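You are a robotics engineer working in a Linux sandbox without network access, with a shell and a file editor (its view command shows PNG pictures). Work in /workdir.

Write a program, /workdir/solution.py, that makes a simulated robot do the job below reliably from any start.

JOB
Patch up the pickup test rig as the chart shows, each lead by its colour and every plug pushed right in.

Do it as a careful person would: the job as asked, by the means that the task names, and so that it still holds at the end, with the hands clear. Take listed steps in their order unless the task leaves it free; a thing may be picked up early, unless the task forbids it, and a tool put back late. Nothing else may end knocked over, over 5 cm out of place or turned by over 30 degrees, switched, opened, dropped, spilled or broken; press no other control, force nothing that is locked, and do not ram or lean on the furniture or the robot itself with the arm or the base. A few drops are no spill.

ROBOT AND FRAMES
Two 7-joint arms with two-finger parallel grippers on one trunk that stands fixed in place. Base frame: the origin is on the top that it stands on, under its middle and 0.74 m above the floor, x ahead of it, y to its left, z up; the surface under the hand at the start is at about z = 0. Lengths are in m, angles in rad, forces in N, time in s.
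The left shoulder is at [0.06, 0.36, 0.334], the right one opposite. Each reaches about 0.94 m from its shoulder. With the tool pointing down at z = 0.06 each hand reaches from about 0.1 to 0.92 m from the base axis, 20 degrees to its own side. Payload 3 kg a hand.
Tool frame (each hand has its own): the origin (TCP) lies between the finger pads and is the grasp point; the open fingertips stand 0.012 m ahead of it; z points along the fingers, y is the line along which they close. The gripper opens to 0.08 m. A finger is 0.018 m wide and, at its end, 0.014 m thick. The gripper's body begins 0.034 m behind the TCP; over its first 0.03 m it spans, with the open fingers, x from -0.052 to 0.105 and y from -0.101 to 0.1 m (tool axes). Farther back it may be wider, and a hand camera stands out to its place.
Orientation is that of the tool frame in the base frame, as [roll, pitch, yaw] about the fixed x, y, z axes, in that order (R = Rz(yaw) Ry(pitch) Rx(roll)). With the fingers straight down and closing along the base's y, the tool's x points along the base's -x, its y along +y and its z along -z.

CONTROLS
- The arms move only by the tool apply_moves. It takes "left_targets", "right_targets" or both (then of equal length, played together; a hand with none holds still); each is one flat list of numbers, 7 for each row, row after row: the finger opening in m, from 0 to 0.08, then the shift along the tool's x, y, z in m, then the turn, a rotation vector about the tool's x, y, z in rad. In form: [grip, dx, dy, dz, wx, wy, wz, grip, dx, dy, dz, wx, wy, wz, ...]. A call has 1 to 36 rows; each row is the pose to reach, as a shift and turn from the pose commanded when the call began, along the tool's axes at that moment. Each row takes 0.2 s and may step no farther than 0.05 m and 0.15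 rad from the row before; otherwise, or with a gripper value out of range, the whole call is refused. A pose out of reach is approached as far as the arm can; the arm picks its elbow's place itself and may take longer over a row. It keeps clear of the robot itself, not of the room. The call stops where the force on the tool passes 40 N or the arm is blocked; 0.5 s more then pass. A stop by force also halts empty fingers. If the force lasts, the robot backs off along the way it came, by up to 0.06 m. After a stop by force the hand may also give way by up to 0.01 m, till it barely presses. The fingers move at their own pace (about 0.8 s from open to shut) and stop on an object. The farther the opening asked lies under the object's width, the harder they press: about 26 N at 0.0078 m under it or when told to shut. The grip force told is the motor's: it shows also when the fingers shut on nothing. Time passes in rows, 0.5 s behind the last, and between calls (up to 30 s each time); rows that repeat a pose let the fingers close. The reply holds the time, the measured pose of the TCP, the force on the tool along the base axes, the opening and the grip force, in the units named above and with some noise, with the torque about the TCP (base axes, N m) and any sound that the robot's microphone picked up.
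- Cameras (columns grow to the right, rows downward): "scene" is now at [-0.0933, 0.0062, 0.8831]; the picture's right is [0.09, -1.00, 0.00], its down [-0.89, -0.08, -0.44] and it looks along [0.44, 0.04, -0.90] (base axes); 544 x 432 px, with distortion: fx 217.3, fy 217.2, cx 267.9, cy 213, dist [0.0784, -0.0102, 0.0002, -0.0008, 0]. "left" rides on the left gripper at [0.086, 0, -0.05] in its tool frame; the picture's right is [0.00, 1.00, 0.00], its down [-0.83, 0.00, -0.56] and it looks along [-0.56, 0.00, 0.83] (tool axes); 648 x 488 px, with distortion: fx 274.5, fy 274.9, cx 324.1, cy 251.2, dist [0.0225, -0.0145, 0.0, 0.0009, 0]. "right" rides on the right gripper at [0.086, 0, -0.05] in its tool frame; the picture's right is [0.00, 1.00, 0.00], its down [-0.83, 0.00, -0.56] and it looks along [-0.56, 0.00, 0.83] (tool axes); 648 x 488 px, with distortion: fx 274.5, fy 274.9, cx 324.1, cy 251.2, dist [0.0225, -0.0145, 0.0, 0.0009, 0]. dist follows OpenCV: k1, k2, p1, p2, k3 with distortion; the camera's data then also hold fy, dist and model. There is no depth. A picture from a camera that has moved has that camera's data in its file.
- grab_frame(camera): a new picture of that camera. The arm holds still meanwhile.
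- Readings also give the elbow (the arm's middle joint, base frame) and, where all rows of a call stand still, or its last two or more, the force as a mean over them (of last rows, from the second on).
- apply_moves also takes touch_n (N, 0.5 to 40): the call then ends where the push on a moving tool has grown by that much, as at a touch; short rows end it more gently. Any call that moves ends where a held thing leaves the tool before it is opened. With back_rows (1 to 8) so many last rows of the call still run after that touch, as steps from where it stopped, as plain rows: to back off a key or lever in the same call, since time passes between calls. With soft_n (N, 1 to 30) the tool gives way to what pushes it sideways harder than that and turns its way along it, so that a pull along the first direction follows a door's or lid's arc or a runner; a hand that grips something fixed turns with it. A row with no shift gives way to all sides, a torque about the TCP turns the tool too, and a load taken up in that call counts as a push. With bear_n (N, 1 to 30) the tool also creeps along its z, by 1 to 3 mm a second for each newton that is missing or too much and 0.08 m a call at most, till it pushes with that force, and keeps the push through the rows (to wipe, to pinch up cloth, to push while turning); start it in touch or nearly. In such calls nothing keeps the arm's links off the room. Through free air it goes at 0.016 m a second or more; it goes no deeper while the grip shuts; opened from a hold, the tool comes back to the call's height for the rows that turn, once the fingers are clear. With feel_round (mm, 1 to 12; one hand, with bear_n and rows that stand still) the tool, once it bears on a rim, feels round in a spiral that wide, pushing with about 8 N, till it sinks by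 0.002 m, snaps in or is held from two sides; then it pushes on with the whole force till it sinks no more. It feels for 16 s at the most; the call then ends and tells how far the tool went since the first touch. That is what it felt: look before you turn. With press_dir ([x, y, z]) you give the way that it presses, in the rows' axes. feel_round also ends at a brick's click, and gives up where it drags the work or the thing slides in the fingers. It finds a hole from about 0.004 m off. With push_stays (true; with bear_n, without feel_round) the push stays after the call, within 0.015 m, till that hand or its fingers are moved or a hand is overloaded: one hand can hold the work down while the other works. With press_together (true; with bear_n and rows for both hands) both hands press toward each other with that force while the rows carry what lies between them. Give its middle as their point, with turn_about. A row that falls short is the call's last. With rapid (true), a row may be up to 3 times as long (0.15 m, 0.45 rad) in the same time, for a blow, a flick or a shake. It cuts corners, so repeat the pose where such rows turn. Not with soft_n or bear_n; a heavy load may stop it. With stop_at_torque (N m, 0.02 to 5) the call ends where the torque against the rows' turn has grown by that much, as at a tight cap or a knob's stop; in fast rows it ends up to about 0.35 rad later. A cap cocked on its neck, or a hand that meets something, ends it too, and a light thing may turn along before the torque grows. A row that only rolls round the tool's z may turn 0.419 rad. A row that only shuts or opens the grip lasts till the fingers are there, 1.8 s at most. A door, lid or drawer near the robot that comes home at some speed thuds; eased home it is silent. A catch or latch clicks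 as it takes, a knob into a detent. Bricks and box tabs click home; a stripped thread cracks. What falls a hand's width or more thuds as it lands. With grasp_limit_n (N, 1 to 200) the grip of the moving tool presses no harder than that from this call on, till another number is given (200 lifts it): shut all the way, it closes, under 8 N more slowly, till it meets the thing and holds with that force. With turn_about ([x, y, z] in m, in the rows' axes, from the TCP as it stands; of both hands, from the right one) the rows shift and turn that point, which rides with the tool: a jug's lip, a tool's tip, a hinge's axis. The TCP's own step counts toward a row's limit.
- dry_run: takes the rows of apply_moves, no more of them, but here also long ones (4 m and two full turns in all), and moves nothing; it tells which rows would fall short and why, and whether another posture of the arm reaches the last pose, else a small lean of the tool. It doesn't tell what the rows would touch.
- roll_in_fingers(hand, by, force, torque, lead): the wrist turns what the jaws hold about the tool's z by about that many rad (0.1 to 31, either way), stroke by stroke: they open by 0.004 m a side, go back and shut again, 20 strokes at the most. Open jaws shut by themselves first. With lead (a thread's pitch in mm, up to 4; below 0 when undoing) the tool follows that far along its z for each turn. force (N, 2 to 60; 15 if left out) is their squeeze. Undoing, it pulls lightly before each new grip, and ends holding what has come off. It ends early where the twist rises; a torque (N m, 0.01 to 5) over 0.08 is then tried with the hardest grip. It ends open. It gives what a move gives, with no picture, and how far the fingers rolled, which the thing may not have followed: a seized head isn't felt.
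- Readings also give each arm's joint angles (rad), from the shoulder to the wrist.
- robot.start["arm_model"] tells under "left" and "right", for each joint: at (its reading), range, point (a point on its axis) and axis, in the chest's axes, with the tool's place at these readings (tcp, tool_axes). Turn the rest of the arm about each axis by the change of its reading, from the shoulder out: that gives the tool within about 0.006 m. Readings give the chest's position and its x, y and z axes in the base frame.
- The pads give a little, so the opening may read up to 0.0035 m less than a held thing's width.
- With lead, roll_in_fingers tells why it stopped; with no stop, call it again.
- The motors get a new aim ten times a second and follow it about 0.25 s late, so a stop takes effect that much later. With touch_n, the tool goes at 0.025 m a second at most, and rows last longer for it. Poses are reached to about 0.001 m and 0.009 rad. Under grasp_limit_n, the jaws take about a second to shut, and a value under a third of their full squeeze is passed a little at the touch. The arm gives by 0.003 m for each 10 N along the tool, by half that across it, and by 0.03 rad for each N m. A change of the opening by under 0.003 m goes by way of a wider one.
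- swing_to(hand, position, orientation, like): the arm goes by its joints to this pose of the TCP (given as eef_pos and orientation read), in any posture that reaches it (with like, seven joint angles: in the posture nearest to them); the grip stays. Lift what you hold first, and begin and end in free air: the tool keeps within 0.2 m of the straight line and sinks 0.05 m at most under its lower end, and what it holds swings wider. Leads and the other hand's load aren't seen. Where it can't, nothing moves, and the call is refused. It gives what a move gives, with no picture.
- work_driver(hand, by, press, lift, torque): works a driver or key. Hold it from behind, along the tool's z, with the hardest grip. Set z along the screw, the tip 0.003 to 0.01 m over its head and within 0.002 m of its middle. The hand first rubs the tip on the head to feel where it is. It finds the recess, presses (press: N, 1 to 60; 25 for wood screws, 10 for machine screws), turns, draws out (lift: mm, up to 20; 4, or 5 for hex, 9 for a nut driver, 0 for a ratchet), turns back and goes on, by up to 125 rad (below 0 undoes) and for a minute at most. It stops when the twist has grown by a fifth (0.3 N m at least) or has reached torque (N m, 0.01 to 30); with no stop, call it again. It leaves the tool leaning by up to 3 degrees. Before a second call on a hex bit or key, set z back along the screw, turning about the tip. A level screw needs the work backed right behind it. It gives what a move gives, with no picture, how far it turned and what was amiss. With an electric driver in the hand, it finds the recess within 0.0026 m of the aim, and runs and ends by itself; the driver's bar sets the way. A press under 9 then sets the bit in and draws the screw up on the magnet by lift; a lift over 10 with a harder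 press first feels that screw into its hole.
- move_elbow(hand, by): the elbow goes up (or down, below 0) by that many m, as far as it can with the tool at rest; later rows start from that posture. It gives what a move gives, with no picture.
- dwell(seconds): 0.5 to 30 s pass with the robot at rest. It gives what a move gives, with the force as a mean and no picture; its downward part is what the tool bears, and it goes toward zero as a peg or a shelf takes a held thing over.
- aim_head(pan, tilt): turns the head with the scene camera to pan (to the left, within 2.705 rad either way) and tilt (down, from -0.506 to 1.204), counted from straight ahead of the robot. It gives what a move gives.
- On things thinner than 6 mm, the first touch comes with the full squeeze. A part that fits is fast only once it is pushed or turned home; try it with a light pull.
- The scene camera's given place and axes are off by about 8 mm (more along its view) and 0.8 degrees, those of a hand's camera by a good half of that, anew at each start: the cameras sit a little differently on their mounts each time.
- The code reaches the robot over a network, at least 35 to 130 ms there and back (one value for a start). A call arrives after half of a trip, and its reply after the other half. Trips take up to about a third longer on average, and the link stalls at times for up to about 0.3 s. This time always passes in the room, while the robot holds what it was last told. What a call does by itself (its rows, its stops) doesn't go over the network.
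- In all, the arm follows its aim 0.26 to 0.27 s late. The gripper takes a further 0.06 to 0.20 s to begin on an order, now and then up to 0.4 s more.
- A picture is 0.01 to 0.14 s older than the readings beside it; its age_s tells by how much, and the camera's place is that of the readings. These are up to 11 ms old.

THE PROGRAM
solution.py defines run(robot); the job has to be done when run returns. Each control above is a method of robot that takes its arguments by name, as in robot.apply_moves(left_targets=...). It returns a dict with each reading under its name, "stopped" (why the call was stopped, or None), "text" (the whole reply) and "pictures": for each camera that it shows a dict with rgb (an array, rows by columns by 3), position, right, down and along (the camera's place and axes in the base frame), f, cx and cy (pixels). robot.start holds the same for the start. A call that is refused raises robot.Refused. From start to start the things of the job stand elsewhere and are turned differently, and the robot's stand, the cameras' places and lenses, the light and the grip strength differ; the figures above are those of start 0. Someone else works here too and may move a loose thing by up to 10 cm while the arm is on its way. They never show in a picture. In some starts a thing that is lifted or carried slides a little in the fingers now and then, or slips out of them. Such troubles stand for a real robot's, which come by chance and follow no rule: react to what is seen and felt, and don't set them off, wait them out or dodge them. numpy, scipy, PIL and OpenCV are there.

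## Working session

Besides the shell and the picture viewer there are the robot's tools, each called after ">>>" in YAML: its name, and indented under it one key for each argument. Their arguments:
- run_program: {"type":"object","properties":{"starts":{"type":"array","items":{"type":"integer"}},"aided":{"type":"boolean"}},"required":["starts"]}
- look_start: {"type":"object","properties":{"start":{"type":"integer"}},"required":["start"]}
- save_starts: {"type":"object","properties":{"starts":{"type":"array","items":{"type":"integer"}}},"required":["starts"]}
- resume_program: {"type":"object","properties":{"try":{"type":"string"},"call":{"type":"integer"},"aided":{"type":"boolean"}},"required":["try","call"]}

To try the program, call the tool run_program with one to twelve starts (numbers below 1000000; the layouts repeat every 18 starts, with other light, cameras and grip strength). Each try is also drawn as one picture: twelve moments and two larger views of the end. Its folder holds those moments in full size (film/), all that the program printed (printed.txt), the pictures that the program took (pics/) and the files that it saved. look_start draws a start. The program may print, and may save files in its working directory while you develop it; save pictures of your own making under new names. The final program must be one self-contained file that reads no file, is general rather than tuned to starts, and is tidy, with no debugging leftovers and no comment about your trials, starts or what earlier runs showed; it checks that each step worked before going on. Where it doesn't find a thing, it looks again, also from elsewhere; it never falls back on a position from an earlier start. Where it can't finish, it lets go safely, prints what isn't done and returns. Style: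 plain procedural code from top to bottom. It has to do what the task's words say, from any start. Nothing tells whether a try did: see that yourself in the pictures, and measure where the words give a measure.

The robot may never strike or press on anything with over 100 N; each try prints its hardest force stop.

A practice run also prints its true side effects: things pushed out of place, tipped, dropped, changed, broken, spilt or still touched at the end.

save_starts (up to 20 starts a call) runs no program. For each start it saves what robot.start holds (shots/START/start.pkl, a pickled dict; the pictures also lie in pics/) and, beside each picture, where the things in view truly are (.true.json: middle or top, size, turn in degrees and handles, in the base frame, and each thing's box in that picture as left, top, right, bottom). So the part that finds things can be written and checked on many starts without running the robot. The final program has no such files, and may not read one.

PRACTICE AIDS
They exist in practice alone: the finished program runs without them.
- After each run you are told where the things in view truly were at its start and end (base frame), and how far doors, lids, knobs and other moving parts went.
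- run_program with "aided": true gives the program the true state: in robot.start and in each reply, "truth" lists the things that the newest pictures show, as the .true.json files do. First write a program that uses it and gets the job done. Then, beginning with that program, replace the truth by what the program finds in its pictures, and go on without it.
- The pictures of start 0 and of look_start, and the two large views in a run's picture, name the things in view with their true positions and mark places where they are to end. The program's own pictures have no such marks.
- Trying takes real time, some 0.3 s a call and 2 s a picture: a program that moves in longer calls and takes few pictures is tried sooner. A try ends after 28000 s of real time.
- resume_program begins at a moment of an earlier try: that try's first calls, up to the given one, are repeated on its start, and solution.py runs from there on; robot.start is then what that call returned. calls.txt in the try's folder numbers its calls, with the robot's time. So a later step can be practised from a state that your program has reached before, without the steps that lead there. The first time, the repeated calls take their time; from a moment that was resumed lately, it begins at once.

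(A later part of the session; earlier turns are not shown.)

View /workdir/pics/m0.png

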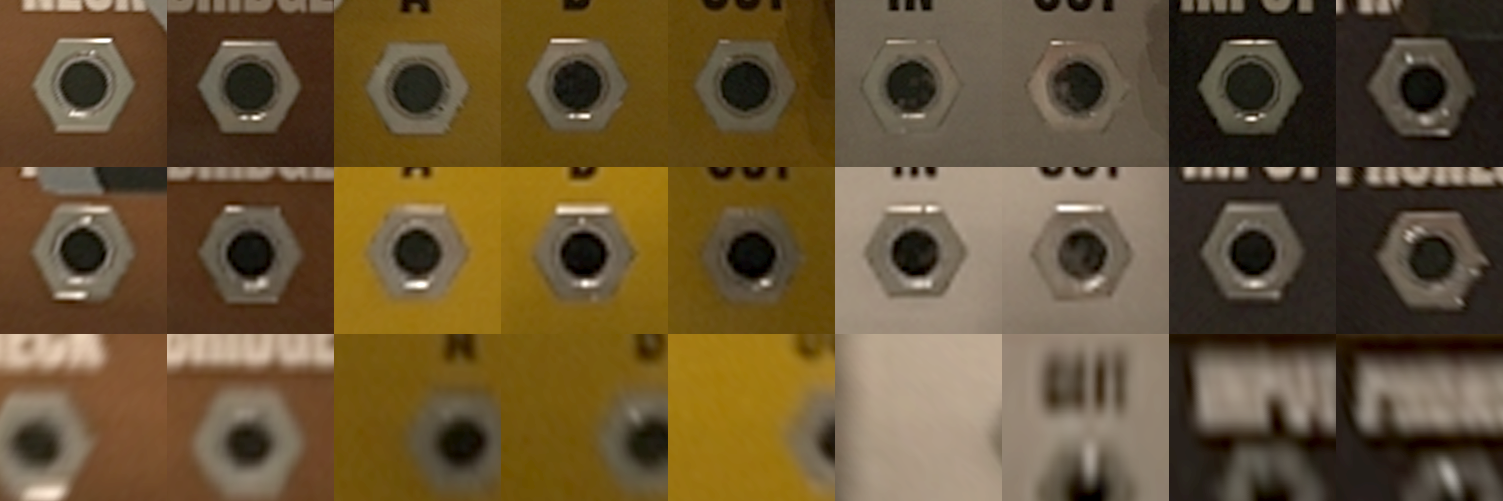

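```bash
cd /workdir; cat > dev/lib1.py <<'EOF'
import numpy as np, cv2, pickle, json
from scipy.spatial.transform import Rotation as Rot
from scipy.optimize import least_squares
DOWN = np.diag([-1.0, 1.0, -1.0])
UP = np.array([0.0, 0.0, 1.0])
SOCK_Y = np.array([0.228, 0.138, 0.044, 0.0, -0.044, -0.113, -0.159, -0.236, -0.332])
SOCK_Z = 0.027
S = {'cmd': {}, 'fix': {'left': np.zeros(6), 'right': np.zeros(6)}}
def tool_rot(yaw=0.0, lean=0.0):
    return Rot.from_euler('z', yaw).as_matrix() @ Rot.from_euler('y', -lean).as_matrix() @ DOWN
def note(r):
    S['last'] = r
    return r
def pose(hand):
    r = S['last']
    return np.array(r[hand + '_eef_pos']), Rot.from_euler('xyz', r[hand + '_orientation']).as_matrix()
def begin(robot):
    note(robot.start)
    for h in ('left', 'right'): S['cmd'][h] = pose(h)
def go(robot, hand, p, R, grip, step=0.04, hold=0, turn=0.13, **kw):
    p = np.array(p, float)
    p0, R0 = S['cmd'][hand]
    d = R0.T @ (p - p0)
    w = Rot.from_matrix(R0.T @ R).as_rotvec()
    n = max(1, int(np.ceil(max(np.linalg.norm(d) / step, np.linalg.norm(w) / turn))))
    rows = [[grip, *(d * k / n), *(w * k / n)] for k in list(range(1, n + 1)) + [n] * hold]
    r = note(robot.apply_moves(**{hand + '_targets': [float(x) for x in np.ravel(rows)]}, **kw))
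    S['cmd'][hand] = (p, R) if not r['stopped'] else pose(hand)
    show(hand, p, R)
    return r
def show(hand, p, R):
    r = S['last']; q, Q = pose(hand)
    extra = [l for l in r['text'].split('\n') if not l.startswith(('left_', 'right_', 'time', 'chest', 'head'))]
    print(hand[0], r['time_s'], np.round(p, 4), 'err', np.round((q - p) * 1000, 1), np.round(Rot.from_matrix(Q @ R.T).as_rotvec() * 1000), 'F', r[hand + '_contact_force'], r[hand + '_moment'], 'gap', r[hand + '_finger_gap'], r[hand + '_grip_force'], r['stopped'], extra)
def snap(robot, cam, name=None):
    r = robot.grab_frame(camera=cam)
    if name: pickle.dump(r, open(name + '.pkl', 'wb'))
    S['truth'] = r.get('truth')
    return r['pictures'][cam]
def camera(pic, fix):
    axes = np.array([pic['right'], pic['down'], pic['along']])
    return np.array(pic['position']) + fix[:3] @ axes, Rot.from_rotvec(fix[3:]).as_matrix() @ axes
def project(pic, fix, pts):
    pos, axes = camera(pic, fix)
    c = (np.asarray(pts, float) - pos) @ axes.T
    z = np.maximum(c[..., 2], 1e-3)
    x, y = np.clip(c[..., 0] / z, -2, 2), np.clip(c[..., 1] / z, -2, 2)
    k1, k2, p1, p2, k3 = pic['dist']
    r2 = np.minimum(x * x + y * y, 2.6)
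    g = 1 + r2 * (k1 + r2 * (k2 + r2 * k3))
    u = x * g + 2 * p1 * x * y + p2 * (r2 + 2 * x * x)
    v = y * g + p1 * (r2 + 2 * y * y) + 2 * p2 * x * y
    return np.stack([pic['f'] * u + pic['cx'], pic['fy'] * v + pic['cy']], -1)
def sample(img, uv):
    return cv2.remap(img, uv.astype(np.float32), None, cv2.INTER_LINEAR)
def socket_score(pic, fix, centre, side, half_w, half_h, res=0.0004):
    a = np.arange(-round(half_w / res), round(half_w / res) + 1) * res
    b = np.arange(-round(half_h / res), round(half_h / res) + 1) * res
    pts = centre + a[None, :, None] * side + b[:, None, None] * UP
    uv = project(pic, fix, pts)
    grey = np.sqrt(sample(pic['rgb'].astype(np.float32).mean(2), uv) + 4)
    k = round(0.006 / res)
    r = np.hypot(*np.mgrid[-k:k + 1, -k:k + 1]) * res
    mask = (r <= 0.006).astype(np.float32)
    t = np.clip((r - 0.0037) / 0.0005, -1, 1).astype(np.float32)
    t = (t - (t * mask).sum() / mask.sum()) * mask
    m1 = cv2.filter2D(grey, -1, mask / mask.sum()); m2 = cv2.filter2D(grey * grey, -1, mask / mask.sum())
    score = cv2.filter2D(grey, -1, t) / np.sqrt((np.maximum(m2 - m1 * m1, 0) + 0.05) * mask.sum() * (t * t).sum())
    h, w = pic['rgb'].shape[:2]
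    ok = (uv[..., 0] > 2) & (uv[..., 0] < w - 3) & (uv[..., 1] > 2) & (uv[..., 1] < h - 3)
    ok = cv2.erode(ok.astype(np.uint8), np.ones((2 * k + 1, 2 * k + 1), np.uint8), borderValue=0) > 0
    return np.where(ok, score, 0), pts
def find_socket(pic, fix, guess, side, reach=0.01):
    res = 0.00025
    sc, pts = socket_score(pic, fix, guess, side, reach + 0.006, reach + 0.006, res)
    i, j = np.unravel_index(sc.argmax(), sc.shape)
    if sc[i, j] < 0.75 or sc[i - 1:i + 2, j - 1:j + 2].min() <= 0: return None, sc[i, j]
    di = 0.5 * (sc[i + 1, j] - sc[i - 1, j]) / (2 * sc[i, j] - sc[i + 1, j] - sc[i - 1, j])
    dj = 0.5 * (sc[i, j + 1] - sc[i, j - 1]) / (2 * sc[i, j] - sc[i, j + 1] - sc[i, j - 1])
    return pts[i, j] + res * (di * UP + dj * side), sc[i, j]
def calibrate(obs, socks, fix):
    def resid(v):
        X = v[6:].reshape(-1, 3)
        return np.concatenate([project(p, v[:6], X[k]) - uv for p, k, uv in obs] + [v[:3] / 0.005 * 0.2, v[3:6] / 0.01 * 0.2, (X - socks).ravel() * 3])
    o = least_squares(resid, np.r_[fix, socks.ravel()], loss='soft_l1', f_scale=0.3, x_scale=0.001)
    return o.x[:6], o.x[6:].reshape(-1, 3), o.fun[:2 * len(obs)].reshape(-1, 2)
def survey(pics, socks, fix):
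    side = np.array([0, 1.0, 0])
    for reach in (0.012, 0.003):
        obs = []
        for p in pics:
            for k, X in enumerate(socks):
                pos, _ = camera(p, fix)
                d = X - pos
                if np.linalg.norm(d) > 0.3 or d[0] / np.linalg.norm(d) < 0.6: continue
                q, sc = find_socket(p, fix, X, side, reach)
                if q is not None: obs.append((p, k, project(p, fix, q)))
        fix, socks, res = calibrate(obs, socks, fix)
        print('cal', len(obs), np.round(fix * 1000, 1), 'rms', res.std(0).round(2), 'med', np.median(np.abs(res)).round(2))
    print(np.round(socks, 4))
    return fix, socks, obs, res
EOF
python3 -c "
exec(open('dev/lib1.py').read())
def load(path):
    r=pickle.load(open(path,'rb')); return list(r['pictures'].values())[0]
P=[load(f'runs/003_start0/{n}.pkl') for n in 'b0 b1 b2 b3 c0 c1 c2 c3 d3'.split()]
socks=np.c_[np.full(9,.483),SOCK_Y+.06,np.full(9,.027)]
fix,socks,obs,res=survey(P,socks,np.zeros(6))
for (p,k,uv),r in zip(obs,res): print([i for i,q in enumerate(P) if q is p][0],k,r.round(2),p['age_s'],end=' | ')
"
```

```text
cal 38 [ 1.6 -2.9 -8.5 15.4 -5.4  5.7] rms [0.25 0.14] med 0.09
cal 38 [ 1.6 -2.8 -8.5 15.5 -5.4  5.7] rms [0.24 0.14] med 0.09
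[[ 0.4769  0.2914  0.031 ]
 [ 0.4754  0.2006  0.0316]
 [ 0.4756  0.1067  0.0315]
 [ 0.4755  0.0628  0.0315]
 [ 0.4756  0.0188  0.0315]
 [ 0.4756 -0.0501  0.0314]
 [ 0.4753 -0.0963  0.0316]
 [ 0.4758 -0.1732  0.0314]
 [ 0.4758 -0.2695  0.0315]]
0 5 [-0.22 -0.05] 0.041 | 0 6 [-0.   -0.06] 0.041 | 0 7 [ 0.1  -0.15] 0.041 | 0 8 [ 0.08 -0.03] 0.041 | 1 2 [-0.11  0.  ] 0.028 | 1 3 [ 0.28 -0.04] 0.028 | 1 4 [ 0.3  -0.02] 0.028 | 1 5 [ 0.5  -0.15] 0.028 | 1 6 [ 0.29 -0.16] 0.028 | 1 7 [ 0.44 -0.17] 0.028 | 1 8 [-0.03 -0.03] 0.028 | 2 1 [0.   0.02] 0.044 | 2 2 [0.24 0.02] 0.044 | 2 3 [0.49 0.04] 0.044 | 2 4 [0.52 0.03] 0.044 | 2 5 [0.67 0.12] 0.044 | 2 6 [-0.28  0.22] 0.044 | 3 0 [-0.01  0.07] 0.037 | 3 1 [-0.14  0.02] 0.037 | 3 2 [-0.08  0.1 ] 0.037 | 3 3 [-0.01  0.1 ] 0.037 | 3 4 [-0.05  0.17] 0.037 | 4 0 [ 0.   -0.04] 0.039 | 4 1 [ 0.09 -0.03] 0.039 | 4 2 [-0.   -0.08] 0.039 | 5 3 [-0.33 -0.13] 0.029 | 5 4 [-0.15 -0.35] 0.029 | 5 5 [-0.39  0.09] 0.029 | 6 3 [-0.1   0.06] 0.019 | 6 4 [-0.17  0.14] 0.019 | 6 5 [-0.   -0.05] 0.019 | 6 6 [ 0.08 -0.21] 0.019 | 6 7 [-0.14 -0.06] 0.019 | 7 6 [-0.11  0.33] 0.022 | 7 7 [-0.13  0.37] 0.022 | 8 6 [ 0.07 -0.05] 0.036 | 8 7 [0.03 0.  ] 0.036 | 8 8 [-0.06  0.08] 0.036 | 
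```

```bash
cd /workdir; cat > dev/e2.py <<'EOF'
def run(robot):
    begin(robot)
    H = 'left'
    go(robot, 'right', [0.38, -0.45, 0.31], tool_rot(), 0.08)
    go(robot, H, [0.40, 0.2, 0.28], tool_rot(), 0.08)
    pics = []
    for i, (p, yaw, lean) in enumerate([([0.39, 0.22, 0.12], 0, 0.1), ([0.40, 0.20, 0.075], -0.6, 0.3), ([0.38, 0.10, 0.10], 0, 0.65), ([0.41, 0.05, 0.09], 0, -0.3), ([0.40, 0.0, 0.075], 0.6, 0.3), ([0.40, -0.08, 0.075], -0.5, 0.3), ([0.39, -0.17, 0.09], 0.3, 0.3)]):
        go(robot, H, p, tool_rot(yaw, lean), 0.08)
        if i < 3:
            for _ in range(2):
                note(robot.dwell(seconds=0.5)); show(H, *S['cmd'][H])
        else:
            note(robot.dwell(seconds=0.5)); show(H, *S['cmd'][H])
        pics.append(snap(robot, H, f'cal{i}'))
    socks = np.c_[np.full(9, .48), SOCK_Y + .06, np.full(9, .027)]
    fix, socks, obs, res = survey(pics, socks, np.zeros(6))
    pickle.dump((fix, socks), open('fix.pkl', 'wb'))
    go(robot, H, [0.36, 0.1, 0.25], tool_rot(0, -0.4), 0.08, hold=2)
    snap(robot, H, 'over')
    t = [x for x in robot.start['truth'] if x['name'] == 'blue jack plug'][0]
    yaw = np.radians(t['yaw'] - 90); a = np.array([np.cos(yaw), np.sin(yaw), 0])
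    c = np.array(t['centre'])
    lean = 0.3
    R = tool_rot(yaw, lean)
    g = c - 0.019 * a; g[2] = 0.0155
    go(robot, H, g + [0.03, 0.04, 0.08], R, 0.04, hold=2); snap(robot, H, 'pre0')
    go(robot, H, g + [0.03, -0.04, 0.08], R, 0.04, hold=2); snap(robot, H, 'pre1')
    go(robot, H, g + [0, 0, 0.04], R, 0.03, hold=2); snap(robot, H, 'pre2')
    go(robot, H, g, R, 0.03, step=0.01, touch_n=5); snap(robot, H, 'pre3')
    go(robot, H, g, R, 0.0, hold=3); snap(robot, H, 'held0')
    go(robot, H, g + [0, 0, 0.04], R, 0.0, hold=2); snap(robot, H, 'held1')
    R = tool_rot(0, lean)
    front = socks[0] + [-0.0575, 0, 0.009]
    go(robot, H, front + [-0.02, 0, 0.02], R, 0.0, hold=2); snap(robot, H, 'held2')
    go(robot, H, front + [-0.008, 0, 0.0], R, 0.0, hold=2); snap(robot, H, 'held3')
    print([x for x in S['truth'] if 'blue' in x['name']])
    go(robot, 'right', [0.42, 0.0, 0.2], tool_rot(1.45, 0.5), 0.08)
    go(robot, 'right', [0.42, 0.10, 0.05], tool_rot(1.45, 0.5), 0.08, hold=2); snap(robot, 'right', 'side0')
    for k in range(-2, 17):
        r = go(robot, H, front + [0.002 * k, 0, 0.0], R, 0.0, hold=1)
        if k in (0, 8): snap(robot, H, f'in{k}')
        if np.linalg.norm(r['left_contact_force']) > 25: break
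    snap(robot, H, 'inend'); snap(robot, 'right', 'side1')
    print([x for x in S['truth'] if 'blue' in x['name']])
EOF
cat dev/lib1.py dev/e2.py > solution.py
```

```text
(no output)
```

>>> run_program:
  starts: [0]
  aided: true

```text
start 0: the program ran to its end; ended at 77 s after 70 calls; force stops 0; side effects: patch blue a is still touched; picture: runs/004_start0/film.png
truly, at the start (base frame, m): red patch lead middle [0.292, -0.101, 0.003]; red jack plug middle [0.406, -0.055, 0.007], turned 101.0 degrees; red jack plug middle [0.415, -0.1, 0.007], turned 101.0 degrees; blue patch lead middle [0.267, 0.181, 0.003]; blue jack plug middle [0.382, 0.226, 0.007], turned 101.0 degrees; blue jack plug middle [0.39, 0.18, 0.007], turned 101.0 degrees; green patch lead middle [0.18, -0.106, 0.004]; green jack plug middle [0.304, -0.095, 0.007], turned 82.0 degrees; green jack plug middle [0.296, -0.148, 0.007], turned 83.0 degrees; orange patch lead middle [0.258, 0.108, 0.003]; orange jack plug middle [0.382, 0.12, 0.007], turned 85.0 degrees; orange jack plug middle [0.378, 0.074, 0.007], turned 85.0 degrees; patch chart middle [0.686, 0.02, 0.133], turned -90.0 degrees
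truly, at the end (base frame, m): red patch lead middle [0.292, -0.101, 0.003]; red jack plug middle [0.406, -0.055, 0.007], turned 101.0 degrees; red jack plug middle [0.415, -0.1, 0.007], turned 101.0 degrees; blue patch lead middle [0.324, 0.278, 0.011]; blue jack plug middle [0.464, 0.29, 0.03], turned 90.0 degrees; blue jack plug middle [0.398, 0.176, 0.007], turned 56.0 degrees; green patch lead middle [0.18, -0.106, 0.004]; green jack plug middle [0.304, -0.095, 0.007], turned 82.0 degrees; green jack plug middle [0.296, -0.148, 0.007], turned 83.0 degrees; orange patch lead middle [0.258, 0.108, 0.003]; orange jack plug middle [0.382, 0.12, 0.007], turned 85.0 degrees; orange jack plug middle [0.378, 0.074, 0.007], turned 85.0 degrees; patch chart middle [0.686, 0.02, 0.133], turned -90.0 degrees
2. 0. 8.] F [-3.0, 2.7, 1.0] [0.04, -0.03, 0.17] gap 0.0121 25.9 None ["left joints allow a turn about the tool's z of: [4.887, -2.443]"]
l 67.8 [0.4309 0.2888 0.0392] err [-1.5  0.7 -0.6] [2. 1. 6.] F [-3.6, 1.6, -0.1] [0.0, 0.0, 0.13] gap 0.0121 26.1 None ["left joints allow a turn about the tool's z of: [4.887, -2.443]"]
l 68.8 [0.4329 0.2888 0.0392] err [-0.5  0.9 -0.6] [2. 1. 6.] F [-3.3, 2.0, 0.8] [0.04, -0.04, 0.1] gap 0.0121 26.1 None ["left joints allow a turn about the tool's z of: [4.887, -2.269]"]
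l 69.9 [0.4349 0.2888 0.0392] err [-0.9  0.7 -0.4] [3. 3. 5.] F [-4.2, 2.7, -0.9] [-0.01, 0.02, 0.11] gap 0.0121 26.4 None ["left joints allow a turn about the tool's z of: [4.887, -2.269]"]
l 70.9 [0.4369 0.2888 0.0392] err [-1.3  0.8 -0.6] [3. 1. 5.] F [-6.3, 3.4, 1.2] [0.06, 0.03, 0.14] gap 0.0121 25.9 None ["left joints allow a turn about the tool's z of: [4.887, -2.269]"]
l 71.9 [0.4389 0.2888 0.0392] err [-2.5  0.9 -1. ] [3. 3. 5.] F [-5.6, 2.0, -0.7] [-0.02, 0.04, 0.11] gap 0.0121 25.6 None ["left joints allow a turn about the tool's z of: [4.887, -2.269]"]
l 72.9 [0.4409 0.2888 0.0392] err [-3.9  0.9 -1.4] [3. 5. 5.] F [-8.6, 1.4, -0.2] [0.0, 0.04, 0.04] gap 0.012 26.1 None ["left joints allow a turn about the tool's z of: [4.887, -2.269]"]
l 73.9 [0.4429 0.2888 0.0392] err [-3.8  1.  -1.2] [2. 7. 2.] F [-8.9, 1.4, 0.3] [0.05, 0.07, 0.08] gap 0.012 26.2 None ["left joints allow a turn about the tool's z of: [4.887, -2.269]"]
l 74.9 [0.4449 0.2888 0.0392] err [-3.7  0.8 -1.1] [3. 7. 7.] F [-9.0, 2.7, 0.5] [-0.01, 0.1, 0.15] gap 0.012 25.6 None ["left joints allow a turn about the tool's z of: [4.887, -2.269]"]
l 75.9 [0.4469 0.2888 0.0392] err [-3.6  1.2 -1.3] [3. 7. 5.] F [-8.0, 2.7, -0.8] [0.05, 0.07, 0.09] gap 0.012 25.9 None ["left joints allow a turn about the tool's z of: [4.887, -2.269]"]
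l 76.9 [0.4489 0.2888 0.0392] err [-3.7  0.8 -1.2] [3. 7. 5.] F [-9.4, 2.8, 0.0] [0.07, 0.09, 0.1] gap 0.012 26.2 None ["left joints allow a turn about the tool's z of: [4.887, -2.269]"]
[{'name': 'blue patch lead', 'centre': [0.324, 0.278, 0.011], 'corners': [[0.265, 0.291, 0.003], [0.365, 0.199, 0.007], [0.423, 0.29, 0.03], [0.281, 0.325, 0.007]], 'top_z': 0.03}, {'name': 'blue jack plug', 'centre': [0.464, 0.29, 0.03], 'size': [0.013, 0.013, 0.077], 'yaw': 90.0, 'tilt': 90, 'foot_top_z': [0.023, 0.037]}, {'name': 'blue jack plug', 'centre': [0.398, 0.176, 0.007], 'size': [0.013, 0.013, 0.077], 'yaw': 56.0, 'tilt': 90, 'foot_top_z': [-0.001, 0.014]}]
```

```bash
cd /workdir; cat $(ls -d runs/*|tail -1)/printed.txt | cut -c1-330 | head -62
```

```text
r 2.8 [ 0.38 -0.45  0.31] err [-1.6  1.   0.6] [2. 0. 1.] F [-0.5, 0.8, 0.1] [-0.01, -0.01, -0.03] gap 0.08 0.1 None ["right joints allow a turn about the tool's z of: [3.316, -4.363]"]
l 4.8 [0.4  0.2  0.28] err [-1.  -2.2 -0.6] [ 2. -4.  1.] F [-0.1, -0.1, -0.1] [-0.03, 0.03, 0.0] gap 0.0799 0.1 None ["left joints allow a turn about the tool's z of: [4.887, -2.269]"]
l 6.4 [0.39 0.22 0.12] err [-0.3 -1.7 -1.2] [6. 0. 2.] F [-0.1, -0.2, 0.0] [-0.01, 0.01, 0.02] gap 0.0799 0.1 None ["left joints allow a turn about the tool's z of: [4.189, -2.443]"]
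l 7.5 [0.39 0.22 0.12] err [-0.2 -1.8 -1. ] [ 4. -1.  2.] F [0.3, -0.5, 0.6] [0.0, 0.01, 0.0] gap 0.0799 0.2 None []
l 8.6 [0.39 0.22 0.12] err [-0.2 -1.8 -1. ] [ 4. -1.  2.] F [0.4, 0.1, -0.1] [0.0, 0.03, 0.01] gap 0.0799 0.1 None []
l 10.4 [0.4   0.2   0.075] err [ 0.8 -0.5 -0.8] [-1.  2. -1.] F [0.0, 0.2, 1.5] [0.05, 0.0, -0.04] gap 0.0799 0.1 None ["left joints allow a turn about the tool's z of: [4.712, -3.491]"]
l 11.5 [0.4   0.2   0.075] err [ 0.6 -0.7 -0.9] [-0.  3.  1.] F [0.2, -0.1, 0.5] [0.0, 0.0, -0.03] gap 0.0799 0.1 None []
l 12.6 [0.4   0.2   0.075] err [ 0.6 -0.7 -0.9] [-0.  3.  1.] F [-0.4, -0.1, 0.0] [0.02, -0.02, 0.02] gap 0.0799 0.1 None []
l 14.5 [0.38 0.1  0.1 ] err [0.1 0.3 0.7] [-4. -0. -1.] F [-0.1, -0.6, 0.3] [0.03, 0.0, -0.03] gap 0.0799 0.1 None ["left joints allow a turn about the tool's z of: [3.316, -1.92]"]
l 15.6 [0.38 0.1  0.1 ] err [0.3 1.2 0.1] [-1. -1. -3.] F [-0.4, 0.6, 0.5] [0.0, 0.0, 0.0] gap 0.0799 0.2 None []
l 16.7 [0.38 0.1  0.1 ] err [0.3 1.1 0.1] [-1. -1. -3.] F [0.6, 0.6, 0.1] [0.02, 0.02, 0.02] gap 0.0799 0.1 None []
l 19.1 [0.41 0.05 0.09] err [-0.9  0.2  0.9] [-2.  0. -3.] F [0.2, 0.7, 0.6] [-0.04, 0.05, 0.04] gap 0.0799 0.0 None ["left joints allow a turn about the tool's z of: [4.189, -2.094]"]
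l 20.1 [0.41 0.05 0.09] err [-0.6  0.4  1.1] [-3. -2. -1.] F [-0.3, 0.1, -0.4] [-0.02, 0.04, -0.03] gap 0.0799 0.0 None []
l 22.2 [0.4   0.    0.075] err [ 0.4 -0.1  0.5] [-3. -5.  6.] F [-0.2, 0.4, 0.9] [-0.01, 0.02, 0.02] gap 0.0799 0.0 None ["left joints allow a turn about the tool's z of: [5.76, -1.047]"]
l 23.3 [0.4   0.    0.075] err [ 0.1 -0.2  0.4] [-4. -2.  2.] F [0.5, 0.2, -0.8] [-0.01, 0.01, 0.01] gap 0.0799 0.0 None []
l 25.9 [ 0.4   -0.08   0.075] err [-0.8  0.2  0.8] [-1.  1. -2.] F [-0.8, -0.2, -0.4] [-0.01, -0.04, -0.02] gap 0.0799 0.1 None ["left joints allow a turn about the tool's z of: [5.061, -2.443]"]
l 27.0 [ 0.4   -0.08   0.075] err [-0.5  0.   0.9] [-2. -1.  1.] F [0.0, -0.6, 0.5] [-0.01, -0.03, 0.0] gap 0.0799 0.1 None []
l 29.1 [ 0.39 -0.17  0.09] err [-0.4 -0.7  0.2] [3. 3. 2.] F [0.8, -0.6, -0.2] [0.0, 0.01, -0.04] gap 0.0799 0.1 None ["left joints allow a turn about the tool's z of: [5.585, -1.047]"]
l 30.2 [ 0.39 -0.17  0.09] err [-0.4 -0.4  0. ] [ 1.  2. -3.] F [-0.8, 0.8, -0.4] [0.01, 0.02, 0.01] gap 0.0799 0.0 None []
cal 28 [ 2.2  1.3  5.8 -6.  -7.  -0.4] rms [0.14 0.18] med 0.07
cal 29 [ 2.3  1.5  5.7 -6.7 -6.8 -0.4] rms [0.14 0.17] med 0.08
[[ 0.4744  0.2888  0.0302]
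 [ 0.4747  0.1987  0.0299]
 [ 0.4743  0.1047  0.0302]
 [ 0.4743  0.0607  0.0302]
 [ 0.4742  0.0167  0.0302]
 [ 0.4742 -0.0524  0.0302]
 [ 0.4742 -0.0984  0.0301]
 [ 0.4741 -0.1754  0.0302]
 [ 0.4795 -0.2738  0.0276]]
l 36.8 [0.36 0.1  0.25] err [-0.4 -1.3  0.9] [-1.  0. -1.] F [-0.4, -0.4, 0.0] [0.01, -0.04, 0.02] gap 0.0799 0.1 None ["left joints allow a turn about the tool's z of: [5.236, -1.396]"]
l 39.6 [0.3933 0.2624 0.0955] err [ 0.8 -1.1 -0.9] [-0. -2. -1.] F [0.3, 0.2, -0.7] [0.02, 0.0, 0.0] gap 0.0399 0.0 None ["left joints allow a turn about the tool's z of: [6.283, -0.175]"]
l 41.1 [0.3933 0.1824 0.0955] err [-0.   0.3 -0.6] [-0. -2. -1.] F [-0.3, -0.2, 0.2] [-0.01, 0.0, 0.01] gap 0.0399 0.0 None ["left joints allow a turn about the tool's z of: [5.411, -0.175]"]
l 43.8 [0.3633 0.2224 0.0555] err [-0.4 -1.  -2.1] [-2.  1. -1.] F [-0.8, 0.2, 0.8] [-0.01, 0.0, 0.0] gap 0.03 0.1 None ["left joints allow a turn about the tool's z of: [0.524, -2.269]"]
l 46.1 [0.3633 0.2224 0.0155] err [ 0.2  0.  -0.7] [-1.  1. -1.] F [0.6, -0.1, 0.3] [-0.03, 0.0, 0.01] gap 0.03 0.1 None ["left joints allow a turn about the tool's z of: [5.236, -2.094]"]
l 48.0 [0.3633 0.2224 0.0155] err [ 0.3  0.  -0.7] [-1.  1. -1.] F [0.5, 0.2, 0.3] [-0.02, -0.01, 0.0] gap 0.0121 25.7 None ["left joints allow a turn about the tool's z of: [5.236, -2.094]"]
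l 49.5 [0.3633 0.2224 0.0555] err [ 0.6  0.4 -1.2] [-1.  1. -1.] F [-0.4, -0.1, 0.1] [0.0, -0.01, 0.01] gap 0.0121 25.9 None ["left joints allow a turn about the tool's z of: [0.349, -2.269]"]
l 51.0 [0.3969 0.2888 0.0592] err [-0.6  0.5  1.5] [-0. -0.  1.] F [0.2, 0.6, -0.9] [0.0, 0.02, 0.03] gap 0.0121 25.9 None ["left joints allow a turn about the tool's z of: [4.887, -2.793]"]
l 52.3 [0.4089 0.2888 0.0392] err [-0.4  1.3  0.4] [-0. -0.  1.] F [0.2, 0.5, -0.2] [0.01, 0.0, 0.0] gap 0.0121 26.1 None ["left joints allow a turn about the tool's z of: [4.712, -2.618]"]
[{'name': 'blue patch lead', 'centre': [0.295, 0.263, 0.011], 'corners': [[0.231, 0.269, 0.003], [0.356, 0.197, 0.007], [0.387, 0.29, 0.032], [0.24, 0.298, 0.006]], 'top_z': 0.032}, {'name': 'blue jack plug', 'centre': [0.427, 0.29, 0.032], 'size': [0.013, 0.013, 0.077], 'yaw': 90.0, 'tilt': 90, 'foot_top_z': [0.025, 0.039]}, {'
r 55.6 [0.42 0.   0.2 ] err [ 0.2 -0.4 -0.9] [-1.  3.  0.] F [0.0, 0.5, -0.1] [-0.04, 0.02, 0.02] gap 0.08 0.0 None ["right joints allow a turn about the tool's z of: [3.491, -2.094]"]
r 57.6 [0.42 0.1  0.05] err [-0.9  1.   1.3] [-3. -1. -5.] F [-2.6, -1.5, 1.8] [-0.06, -0.17, -0.15] gap 0.0794 0.0 None ["right joints allow a turn about the tool's z of: [4.014, -1.571]"]
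l 58.7 [0.4129 0.2888 0.0392] err [-0.6  0.9  0.4] [-0. -0.  1.] F [0.1, 0.7, -0.1] [-0.01, 0.02, -0.02] gap 0.0121 26.4 None ["left joints allow a turn about the tool's z of: [4.712, -2.443]"]
l 59.7 [0.4149 0.2888 0.0392] err [-0.6 -0.2  0.3] [-0. -0.  1.] F [-0.2, 0.1, 0.5] [-0.02, -0.02, 0.03] gap 0.0121 26.4 None ["left joints allow a turn about the tool's z of: [4.712, -2.443]"]
l 60.7 [0.4169 0.2888 0.0392] err [-0.7  0.2  0.4] [-0. -0.  1.] F [0.6, 0.1, -0.9] [0.01, 0.0, -0.01] gap 0.0121 26.1 None ["left joints allow a turn about the tool's z of: [4.712, -2.443]"]
l 61.8 [0.4189 0.2888 0.0392] err [0.  0.5 0.1] [-0. -0.  1.] F [0.2, 0.6, -0.2] [0.02, -0.03, -0.03] gap 0.0121 25.7 None ["left joints allow a turn about the tool's z of: [4.887, -2.443]"]
l 62.8 [0.4209 0.2888 0.0392] err [-0.9  0.2 -0.6] [2. 4. 6.] F [-1.8, 1.5, -0.4] [0.01, 0.04, 0.1] gap 0.0121 26.1 None ["left joints allow a turn about the tool's z of: [4.887, -2.443]"]
l 63.8 [0.4229 0.2888 0.0392] err [-0.4  0.4 -0.5] [3. 5. 8.] F [-1.4, 3.3, -2.4] [-0.01, 0.11, 0.15] gap 0.0121 26.0 None ["left joints allow a turn about the tool's z of: [4.887, -2.443]"]
l 64.8 [0.4249 0.2888 0.0392] err [-0.7  0.6 -0.2] [2. 3. 5.] F [-1.1, 2.4, -1.9] [0.04, 0.11, 0.12] gap 0.0121 25.9 None ["left joints allow a turn about the tool's z of: [4.887, -2.443]"]
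l 65.8 [0.4269 0.2888 0.0392] err [-0.4  0.5 -0.6] [2. 0. 8.] F [-1.1, 2.4, -0.2] [-0.01, 0.0, 0.15] gap 0.0121 26.1 None ["left joints allow a turn about the tool's z of: [4.887, -2.443]"]
l 66.8 [0.4289 0.2888 0.0392] err [-0.9  0.7 -0.6] [2. 0. 8.] F [-3.0, 2.7, 1.0] [0.04, -0.03, 0.17] gap 0.0121 25.9 None ["left joints allow a turn about the tool's z of: [4.887, -2.443]"]
l 67.8 [0.4309 0.2888 0.0392] err [-1.5  0.7 -0.6] [2. 1. 6.] F [-3.6, 1.6, -0.1] [0.0, 0.0, 0.13] gap 0.0121 26.1 None ["left joints allow a turn about the tool's z of: [4.887, -2.443]"]
l 68.8 [0.4329 0.2888 0.0392] err [-0.5  0.9 -0.6] [2. 1. 6.] F [-3.3, 2.0, 0.8] [0.04, -0.04, 0.1] gap 0.0121 26.1 None ["left joints allow a turn about the tool's z of: [4.887, -2.269]"]
l 69.9 [0.4349 0.2888 0.0392] err [-0.9  0.7 -0.4] [3. 3. 5.] F [-4.2, 2.7, -0.9] [-0.01, 0.02, 0.11] gap 0.0121 26.4 None ["left joints allow a turn about the tool's z of: [4.887, -2.269]"]
l 70.9 [0.4369 0.2888 0.0392] err [-1.3  0.8 -0.6] [3. 1. 5.] F [-6.3, 3.4, 1.2] [0.06, 0.03, 0.14] gap 0.0121 25.9 None ["left joints allow a turn about the tool's z of: [4.887, -2.269]"]
l 71.9 [0.4389 0.2888 0.0392] err [-2.5  0.9 -1. ] [3. 3. 5.] F [-5.6, 2.0, -0.7] [-0.02, 0.04, 0.11] gap 0.0121 25.6 None ["left joints allow a turn about the tool's z of: [4.887, -2.269]"]
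l 72.9 [0.4409 0.2888 0.0392] err [-3.9  0.9 -1.4] [3. 5. 5.] F [-8.6, 1.4, -0.2] [0.0, 0.04, 0.04] gap 0.012 26.1 None ["left joints allow a turn about the tool's z of: [4.887, -2.269]"]
l 73.9 [0.4429 0.2888 0.0392] err [-3.8  1.  -1.2] [2. 7. 2.] F [-8.9, 1.4, 0.3] [0.05, 0.07, 0.08] gap 0.012 26.2 None ["left joints allow a turn about the tool's z of: [4.887, -2.269]"]
l 74.9 [0.4449 0.2888 0.0392] err [-3.7  0.8 -1.1] [3. 7. 7.] F [-9.0, 2.7, 0.5] [-0.01, 0.1, 0.15] gap 0.012 25.6 None ["left joints allow a turn about the tool's z of: [4.887, -2.269]"]
l 75.9 [0.4469 0.2888 0.0392] err [-3.6  1.2 -1.3] [3. 7. 5.] F [-8.0, 2.7, -0.8] [0.05, 0.07, 0.09] gap 0.012 25.9 None ["left joints allow a turn about the tool's z of: [4.887, -2.269]"]
l 76.9 [0.4489 0.2888 0.0392] err [-3.7  0.8 -1.2] [3. 7. 5.] F [-9.4, 2.8, 0.0] [0.07, 0.09, 0.1] gap 0.012 26.2 None ["left joints allow a turn about the tool's z of: [4.887, -2.269]"]
[{'name': 'blue patch lead', 'centre': [0.324, 0.278, 0.011], 'corners': [[0.265, 0.291, 0.003], [0.365, 0.199, 0.007], [0.423, 0.29, 0.03], [0.281, 0.325, 0.007]], 'top_z': 0.03}, {'name': 'blue jack plug', 'centre': [0.464, 0.29, 0.03], 'size': [0.013, 0.013, 0.077], 'yaw': 90.0, 'tilt': 90, 'foot_top_z': [0.023, 0.037]}, {'na
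```

```bash
cd /workdir; cat > dev/mont.py <<'EOF'
import sys,cv2,numpy as np,pickle,os
def L(d,n):
    if os.path.exists(f'{d}/{n}.pkl'):
        r=pickle.load(open(f'{d}/{n}.pkl','rb')); im=list(r['pictures'].values())[0]['rgb'][::-1,::-1,::-1].copy()
    else:
        import glob
        f=glob.glob(f'{d}/pics/{n}*.png')[0]; im=cv2.imread(f)
        im=cv2.resize(im,(648,488)) if 'scene' in f else im[::-1,::-1].copy()
    return im
if __name__=='__main__':
    d=sys.argv[1]; cols=int(sys.argv[2]); sc=float(sys.argv[3]); crop=[int(x) for x in sys.argv[4].split(',')] if sys.argv[4]!='-' else [0,0,648,488]
    ims=[]
    for n in sys.argv[5:]:
        im=cv2.resize(L(d,n)[crop[1]:crop[3],crop[0]:crop[2]],None,fx=sc,fy=sc,interpolation=cv2.INTER_CUBIC if sc>1 else cv2.INTER_AREA)
        im=(255*(im/255.)**.75).astype('u1')
        cv2.putText(im,n,(3,14),0,.5,(0,255,255),1); ims.append(im)
    while len(ims)%cols: ims.append(ims[0]*0)
    cv2.imwrite('/workdir/pics/m0.png',np.vstack([np.hstack(ims[i:i+cols]) for i in range(0,len(ims),cols)]))
EOF
python3 dev/mont.py runs/004_start0 3 0.75 - over pre0 pre2 held1 side0 side1; cp pics/m0.png pics/m1.png
python3 dev/mont.py runs/004_start0 4 2.5 250,30,400,230 held0 held1 held2 held3 in0 in8 inend
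```

```text
(no output)
```

View /workdir/pics/m1.png

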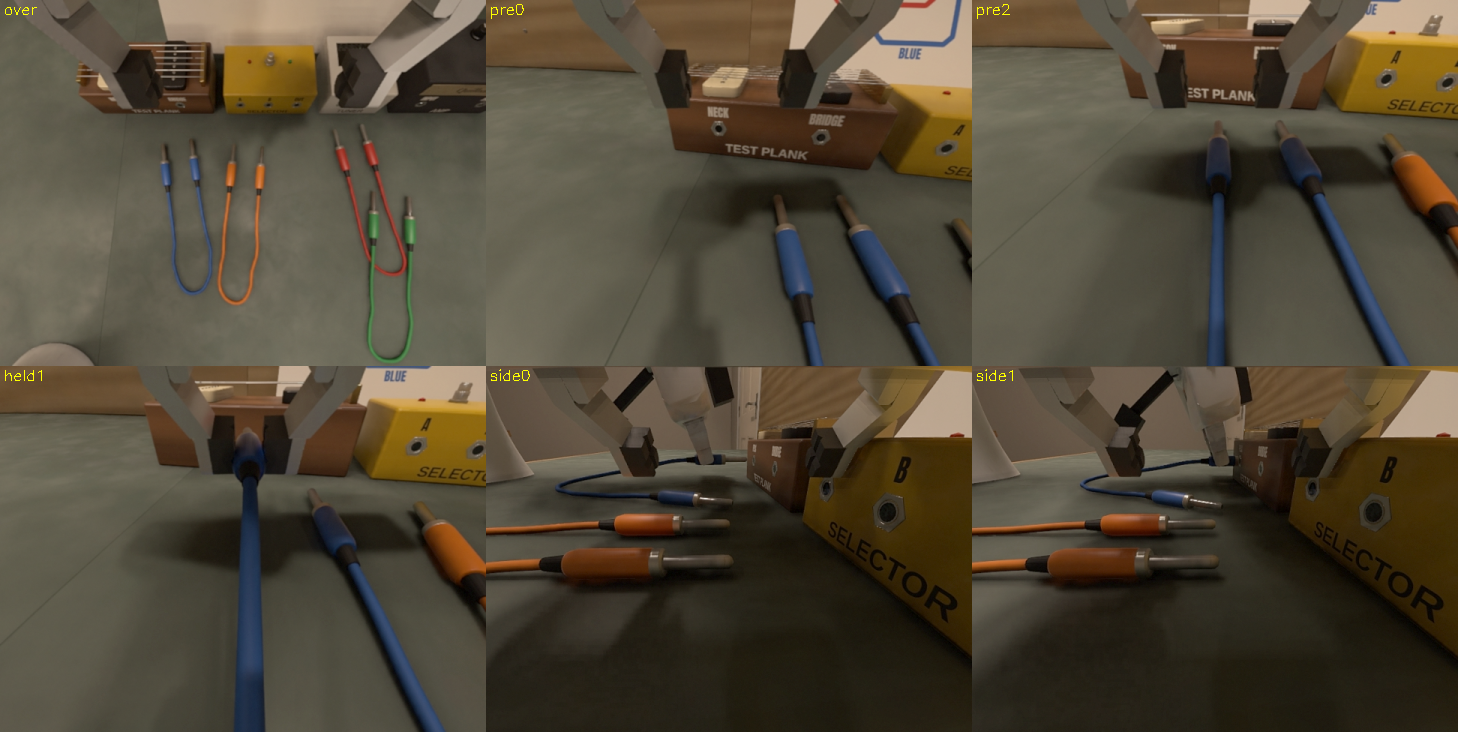

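View /workdir/pics/m0.png

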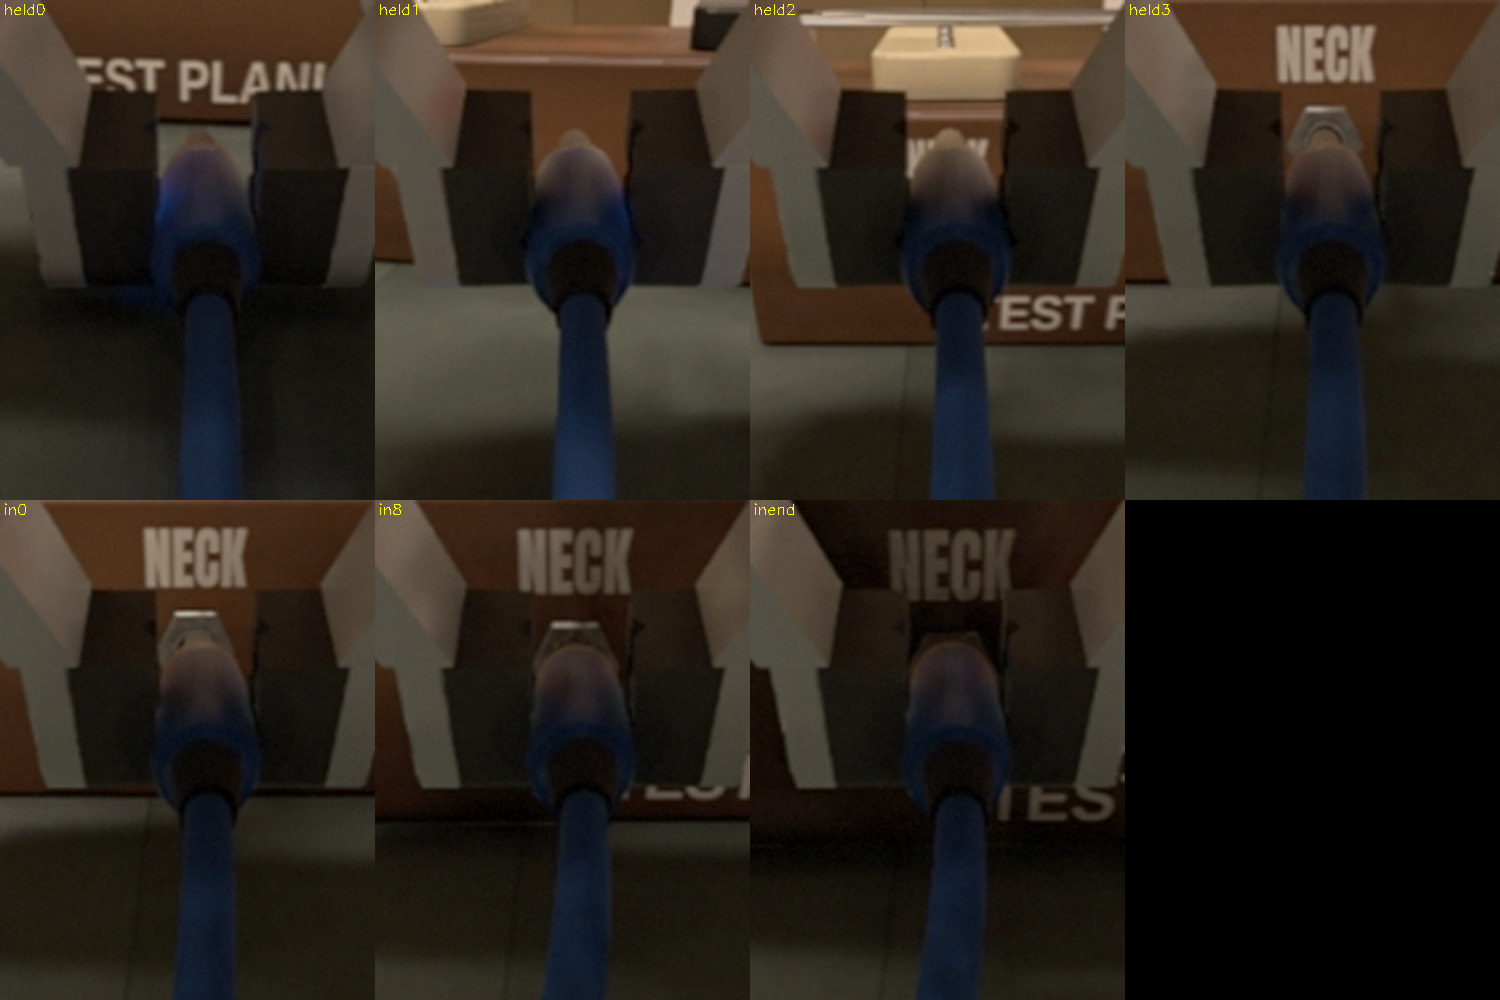

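```bash
cd /workdir; sed -i "s/('left_', 'right_', 'time', 'chest', 'head')/('left_', 'right_', 'time', 'chest', 'head', 'left joints', 'right joints')/" dev/lib1.py; cat > dev/e3.py <<'EOF'
def tr(robot):
    snap(robot, 'right')
    print('   truth', [(x['centre'], x['yaw'], x['tilt']) for x in S['truth'] if 'blue jack' in x['name']][:1])
def run(robot):
    begin(robot)
    H = 'left'
    R = tool_rot(0, 0.3)
    S['cmd'][H] = (np.array([0.4489, 0.2888, 0.0392]), R)
    for x in np.arange(0.451, 0.464, 0.002):
        r = go(robot, H, [x, 0.2888, 0.0392], R, 0.0, hold=1)
        if np.linalg.norm(r['left_contact_force']) > 30: break
    tr(robot)
    go(robot, H, [0.448, 0.2888, 0.0392], R, 0.0, hold=1)
    for x in np.arange(0.446, 0.432, -0.003):
        r = go(robot, H, [x, 0.2888, 0.0392], R, 0.0, hold=1)
    tr(robot)
    go(robot, H, [0.405, 0.2888, 0.0392], R, 0.0, step=0.005, hold=1)
    tr(robot)
    for dy, dz in [(0.003, 0), (-0.0035, 0), (0, -0.003), (0, 0.0045), (0.006, 0)]:
        print('offset', dy, dz)
        go(robot, H, [0.412, 0.29 + dy, 0.0372 + dz], R, 0.0, hold=1)
        go(robot, H, [0.432, 0.29 + dy, 0.0372 + dz], R, 0.0, step=0.003, touch_n=8)
        tr(robot)
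        go(robot, H, [0.408, 0.29 + dy, 0.0372 + dz], R, 0.0, step=0.005)
    go(robot, H, [0.412, 0.29, 0.0372], R, 0.0, hold=1)
    snap(robot, H, 'h')
    go(robot, H, [0.465, 0.29, 0.0372], R, 0.0, step=0.004, touch_n=20)
    tr(robot)
    go(robot, H, S['cmd'][H][0], R, 0.026, hold=2)
    tr(robot)
    go(robot, H, [0.44, 0.29, 0.07], R, 0.026, hold=2)
    go(robot, H, [0.44, 0.27, 0.10], tool_rot(0, -0.3), 0.08, hold=2)
    snap(robot, H, 'top')
    tr(robot)
EOF
cat dev/lib1.py dev/e3.py > solution.py; tail -3 runs/004_start0/calls.txt
```

```text
68 76.9 s apply_moves
69 77.0 s grab_frame
70 77.1 s grab_frame
```

>>> resume_program:
  try: "004_start0"
  call: 68
  aided: true

```text
start 0: the program ran to its end; ended at 118 s after 45 calls; force stops 0; side effects: none; picture: runs/005_start0/film.png
truly, at the start (base frame, m): red patch lead middle [0.292, -0.101, 0.003]; red jack plug middle [0.406, -0.055, 0.007], turned 101.0 degrees; red jack plug middle [0.415, -0.1, 0.007], turned 101.0 degrees; blue patch lead middle [0.267, 0.181, 0.003]; blue jack plug middle [0.382, 0.226, 0.007], turned 101.0 degrees; blue jack plug middle [0.39, 0.18, 0.007], turned 101.0 degrees; green patch lead middle [0.18, -0.106, 0.004]; green jack plug middle [0.304, -0.095, 0.007], turned 82.0 degrees; green jack plug middle [0.296, -0.148, 0.007], turned 83.0 degrees; orange patch lead middle [0.258, 0.108, 0.003]; orange jack plug middle [0.382, 0.12, 0.007], turned 85.0 degrees; orange jack plug middle [0.378, 0.074, 0.007], turned 85.0 degrees; patch chart middle [0.686, 0.02, 0.133], turned -90.0 degrees
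truly, at the end (base frame, m): red patch lead middle [0.292, -0.101, 0.003]; red jack plug middle [0.406, -0.055, 0.007], turned 101.0 degrees; red jack plug middle [0.415, -0.1, 0.007], turned 101.0 degrees; blue patch lead middle [0.328, 0.277, 0.01]; blue jack plug middle [0.466, 0.29, 0.03], turned 90.0 degrees; blue jack plug middle [0.402, 0.173, 0.007], turned 55.0 degrees; green patch lead middle [0.18, -0.106, 0.004]; green jack plug middle [0.304, -0.095, 0.007], turned 82.0 degrees; green jack plug middle [0.296, -0.148, 0.007], turned 83.0 degrees; orange patch lead middle [0.258, 0.108, 0.003]; orange jack plug middle [0.382, 0.12, 0.007], turned 85.0 degrees; orange jack plug middle [0.378, 0.074, 0.007], turned 85.0 degrees; patch chart middle [0.686, 0.02, 0.133], turned -90.0 degrees
 26.1 None []
l 103.4 [0.432  0.29   0.0417] err [-14.    0.4   0.5] [ 2.  3. -1.] F [-1.5, 0.2, -0.1] [0.01, -0.01, 0.05] gap 0.0119 25.7 stopped in row 4 (left hand): the force on the tool changed by as much as was asked; the commanded pose now lies on the row's line, as far along as the tool got ["stopped in row 4 (left hand): the force on the tool changed by as much as was asked; the commanded pose now lies on the row's line, as far along as the tool got"]
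   truth [([0.437, 0.29, 0.033], 90.0, 90)]
l 104.7 [0.408  0.29   0.0417] err [ 0.2 -0.6 -0.3] [ 2.  3. -1.] F [0.9, 0.0, -0.4] [0.0, -0.02, -0.02] gap 0.0119 26.5 None []
offset 0.006 0
l 105.7 [0.412  0.296  0.0372] err [ 0.3 -1.  -1.1] [-6.  1. -0.] F [0.1, 0.3, -0.1] [0.01, 0.0, 0.0] gap 0.0119 25.7 None []
l 107.2 [0.432  0.296  0.0372] err [-14.4  -0.4  -1.5] [-6.  1. -0.] F [-1.2, -0.5, 0.1] [0.0, -0.01, -0.04] gap 0.0119 26.0 stopped in row 5 (left hand): the force on the tool changed by as much as was asked; the commanded pose now lies on the row's line, as far along as the tool got ["stopped in row 5 (left hand): the force on the tool changed by as much as was asked; the commanded pose now lies on the row's line, as far along as the tool got"]
   truth [([0.437, 0.295, 0.027], 90.0, 91)]
l 108.3 [0.408  0.296  0.0372] err [0.6 0.1 0.9] [ 3.  2. -1.] F [-0.3, 0.4, -0.4] [0.03, 0.02, -0.02] gap 0.0119 26.2 None []
l 109.4 [0.412  0.29   0.0372] err [0.3 0.1 1.8] [ 2.  2. -1.] F [-0.8, 0.1, 0.2] [-0.03, -0.03, 0.01] gap 0.0119 26.7 None []
l 112.6 [0.465  0.29   0.0372] err [-17.4  -0.3   1.2] [ 6.  7. -2.] F [0.2, -0.4, 0.2] [-0.03, 0.1, -0.01] gap 0.0119 25.4 stopped in row 13 (left hand): the force on the tool changed by as much as was asked; the commanded pose now lies on the row's line, as far along as the tool got ['heard: snap', "stopped in row 13 (left hand): the force on the tool changed by as much as was asked; the commanded pose now lies on the row's line, as far along as the tool got"]
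   truth [([0.466, 0.29, 0.03], 90.0, 91)]
l 113.9 [0.4476 0.2897 0.0384] err [ 0.1 -0.8  0.8] [-1. -5.  0.] F [0.2, -0.2, 0.8] [-0.02, -0.01, 0.01] gap 0.0259 0.1 None []
   truth [([0.466, 0.29, 0.03], 90.0, 91)]
l 115.2 [0.44 0.29 0.07] err [ 0.8 -1.1 -1. ] [ -2. -10.  -0.] F [0.0, 0.5, 0.7] [-0.04, 0.01, 0.02] gap 0.0259 0.0 None []
l 117.8 [0.44 0.27 0.1 ] err [-0.3 -0.5  0.3] [ -5. -12.   3.] F [0.2, 0.1, 0.1] [0.01, 0.0, 0.03] gap 0.0798 0.0 None []
   truth [([0.466, 0.29, 0.03], 90.0, 91)]
```

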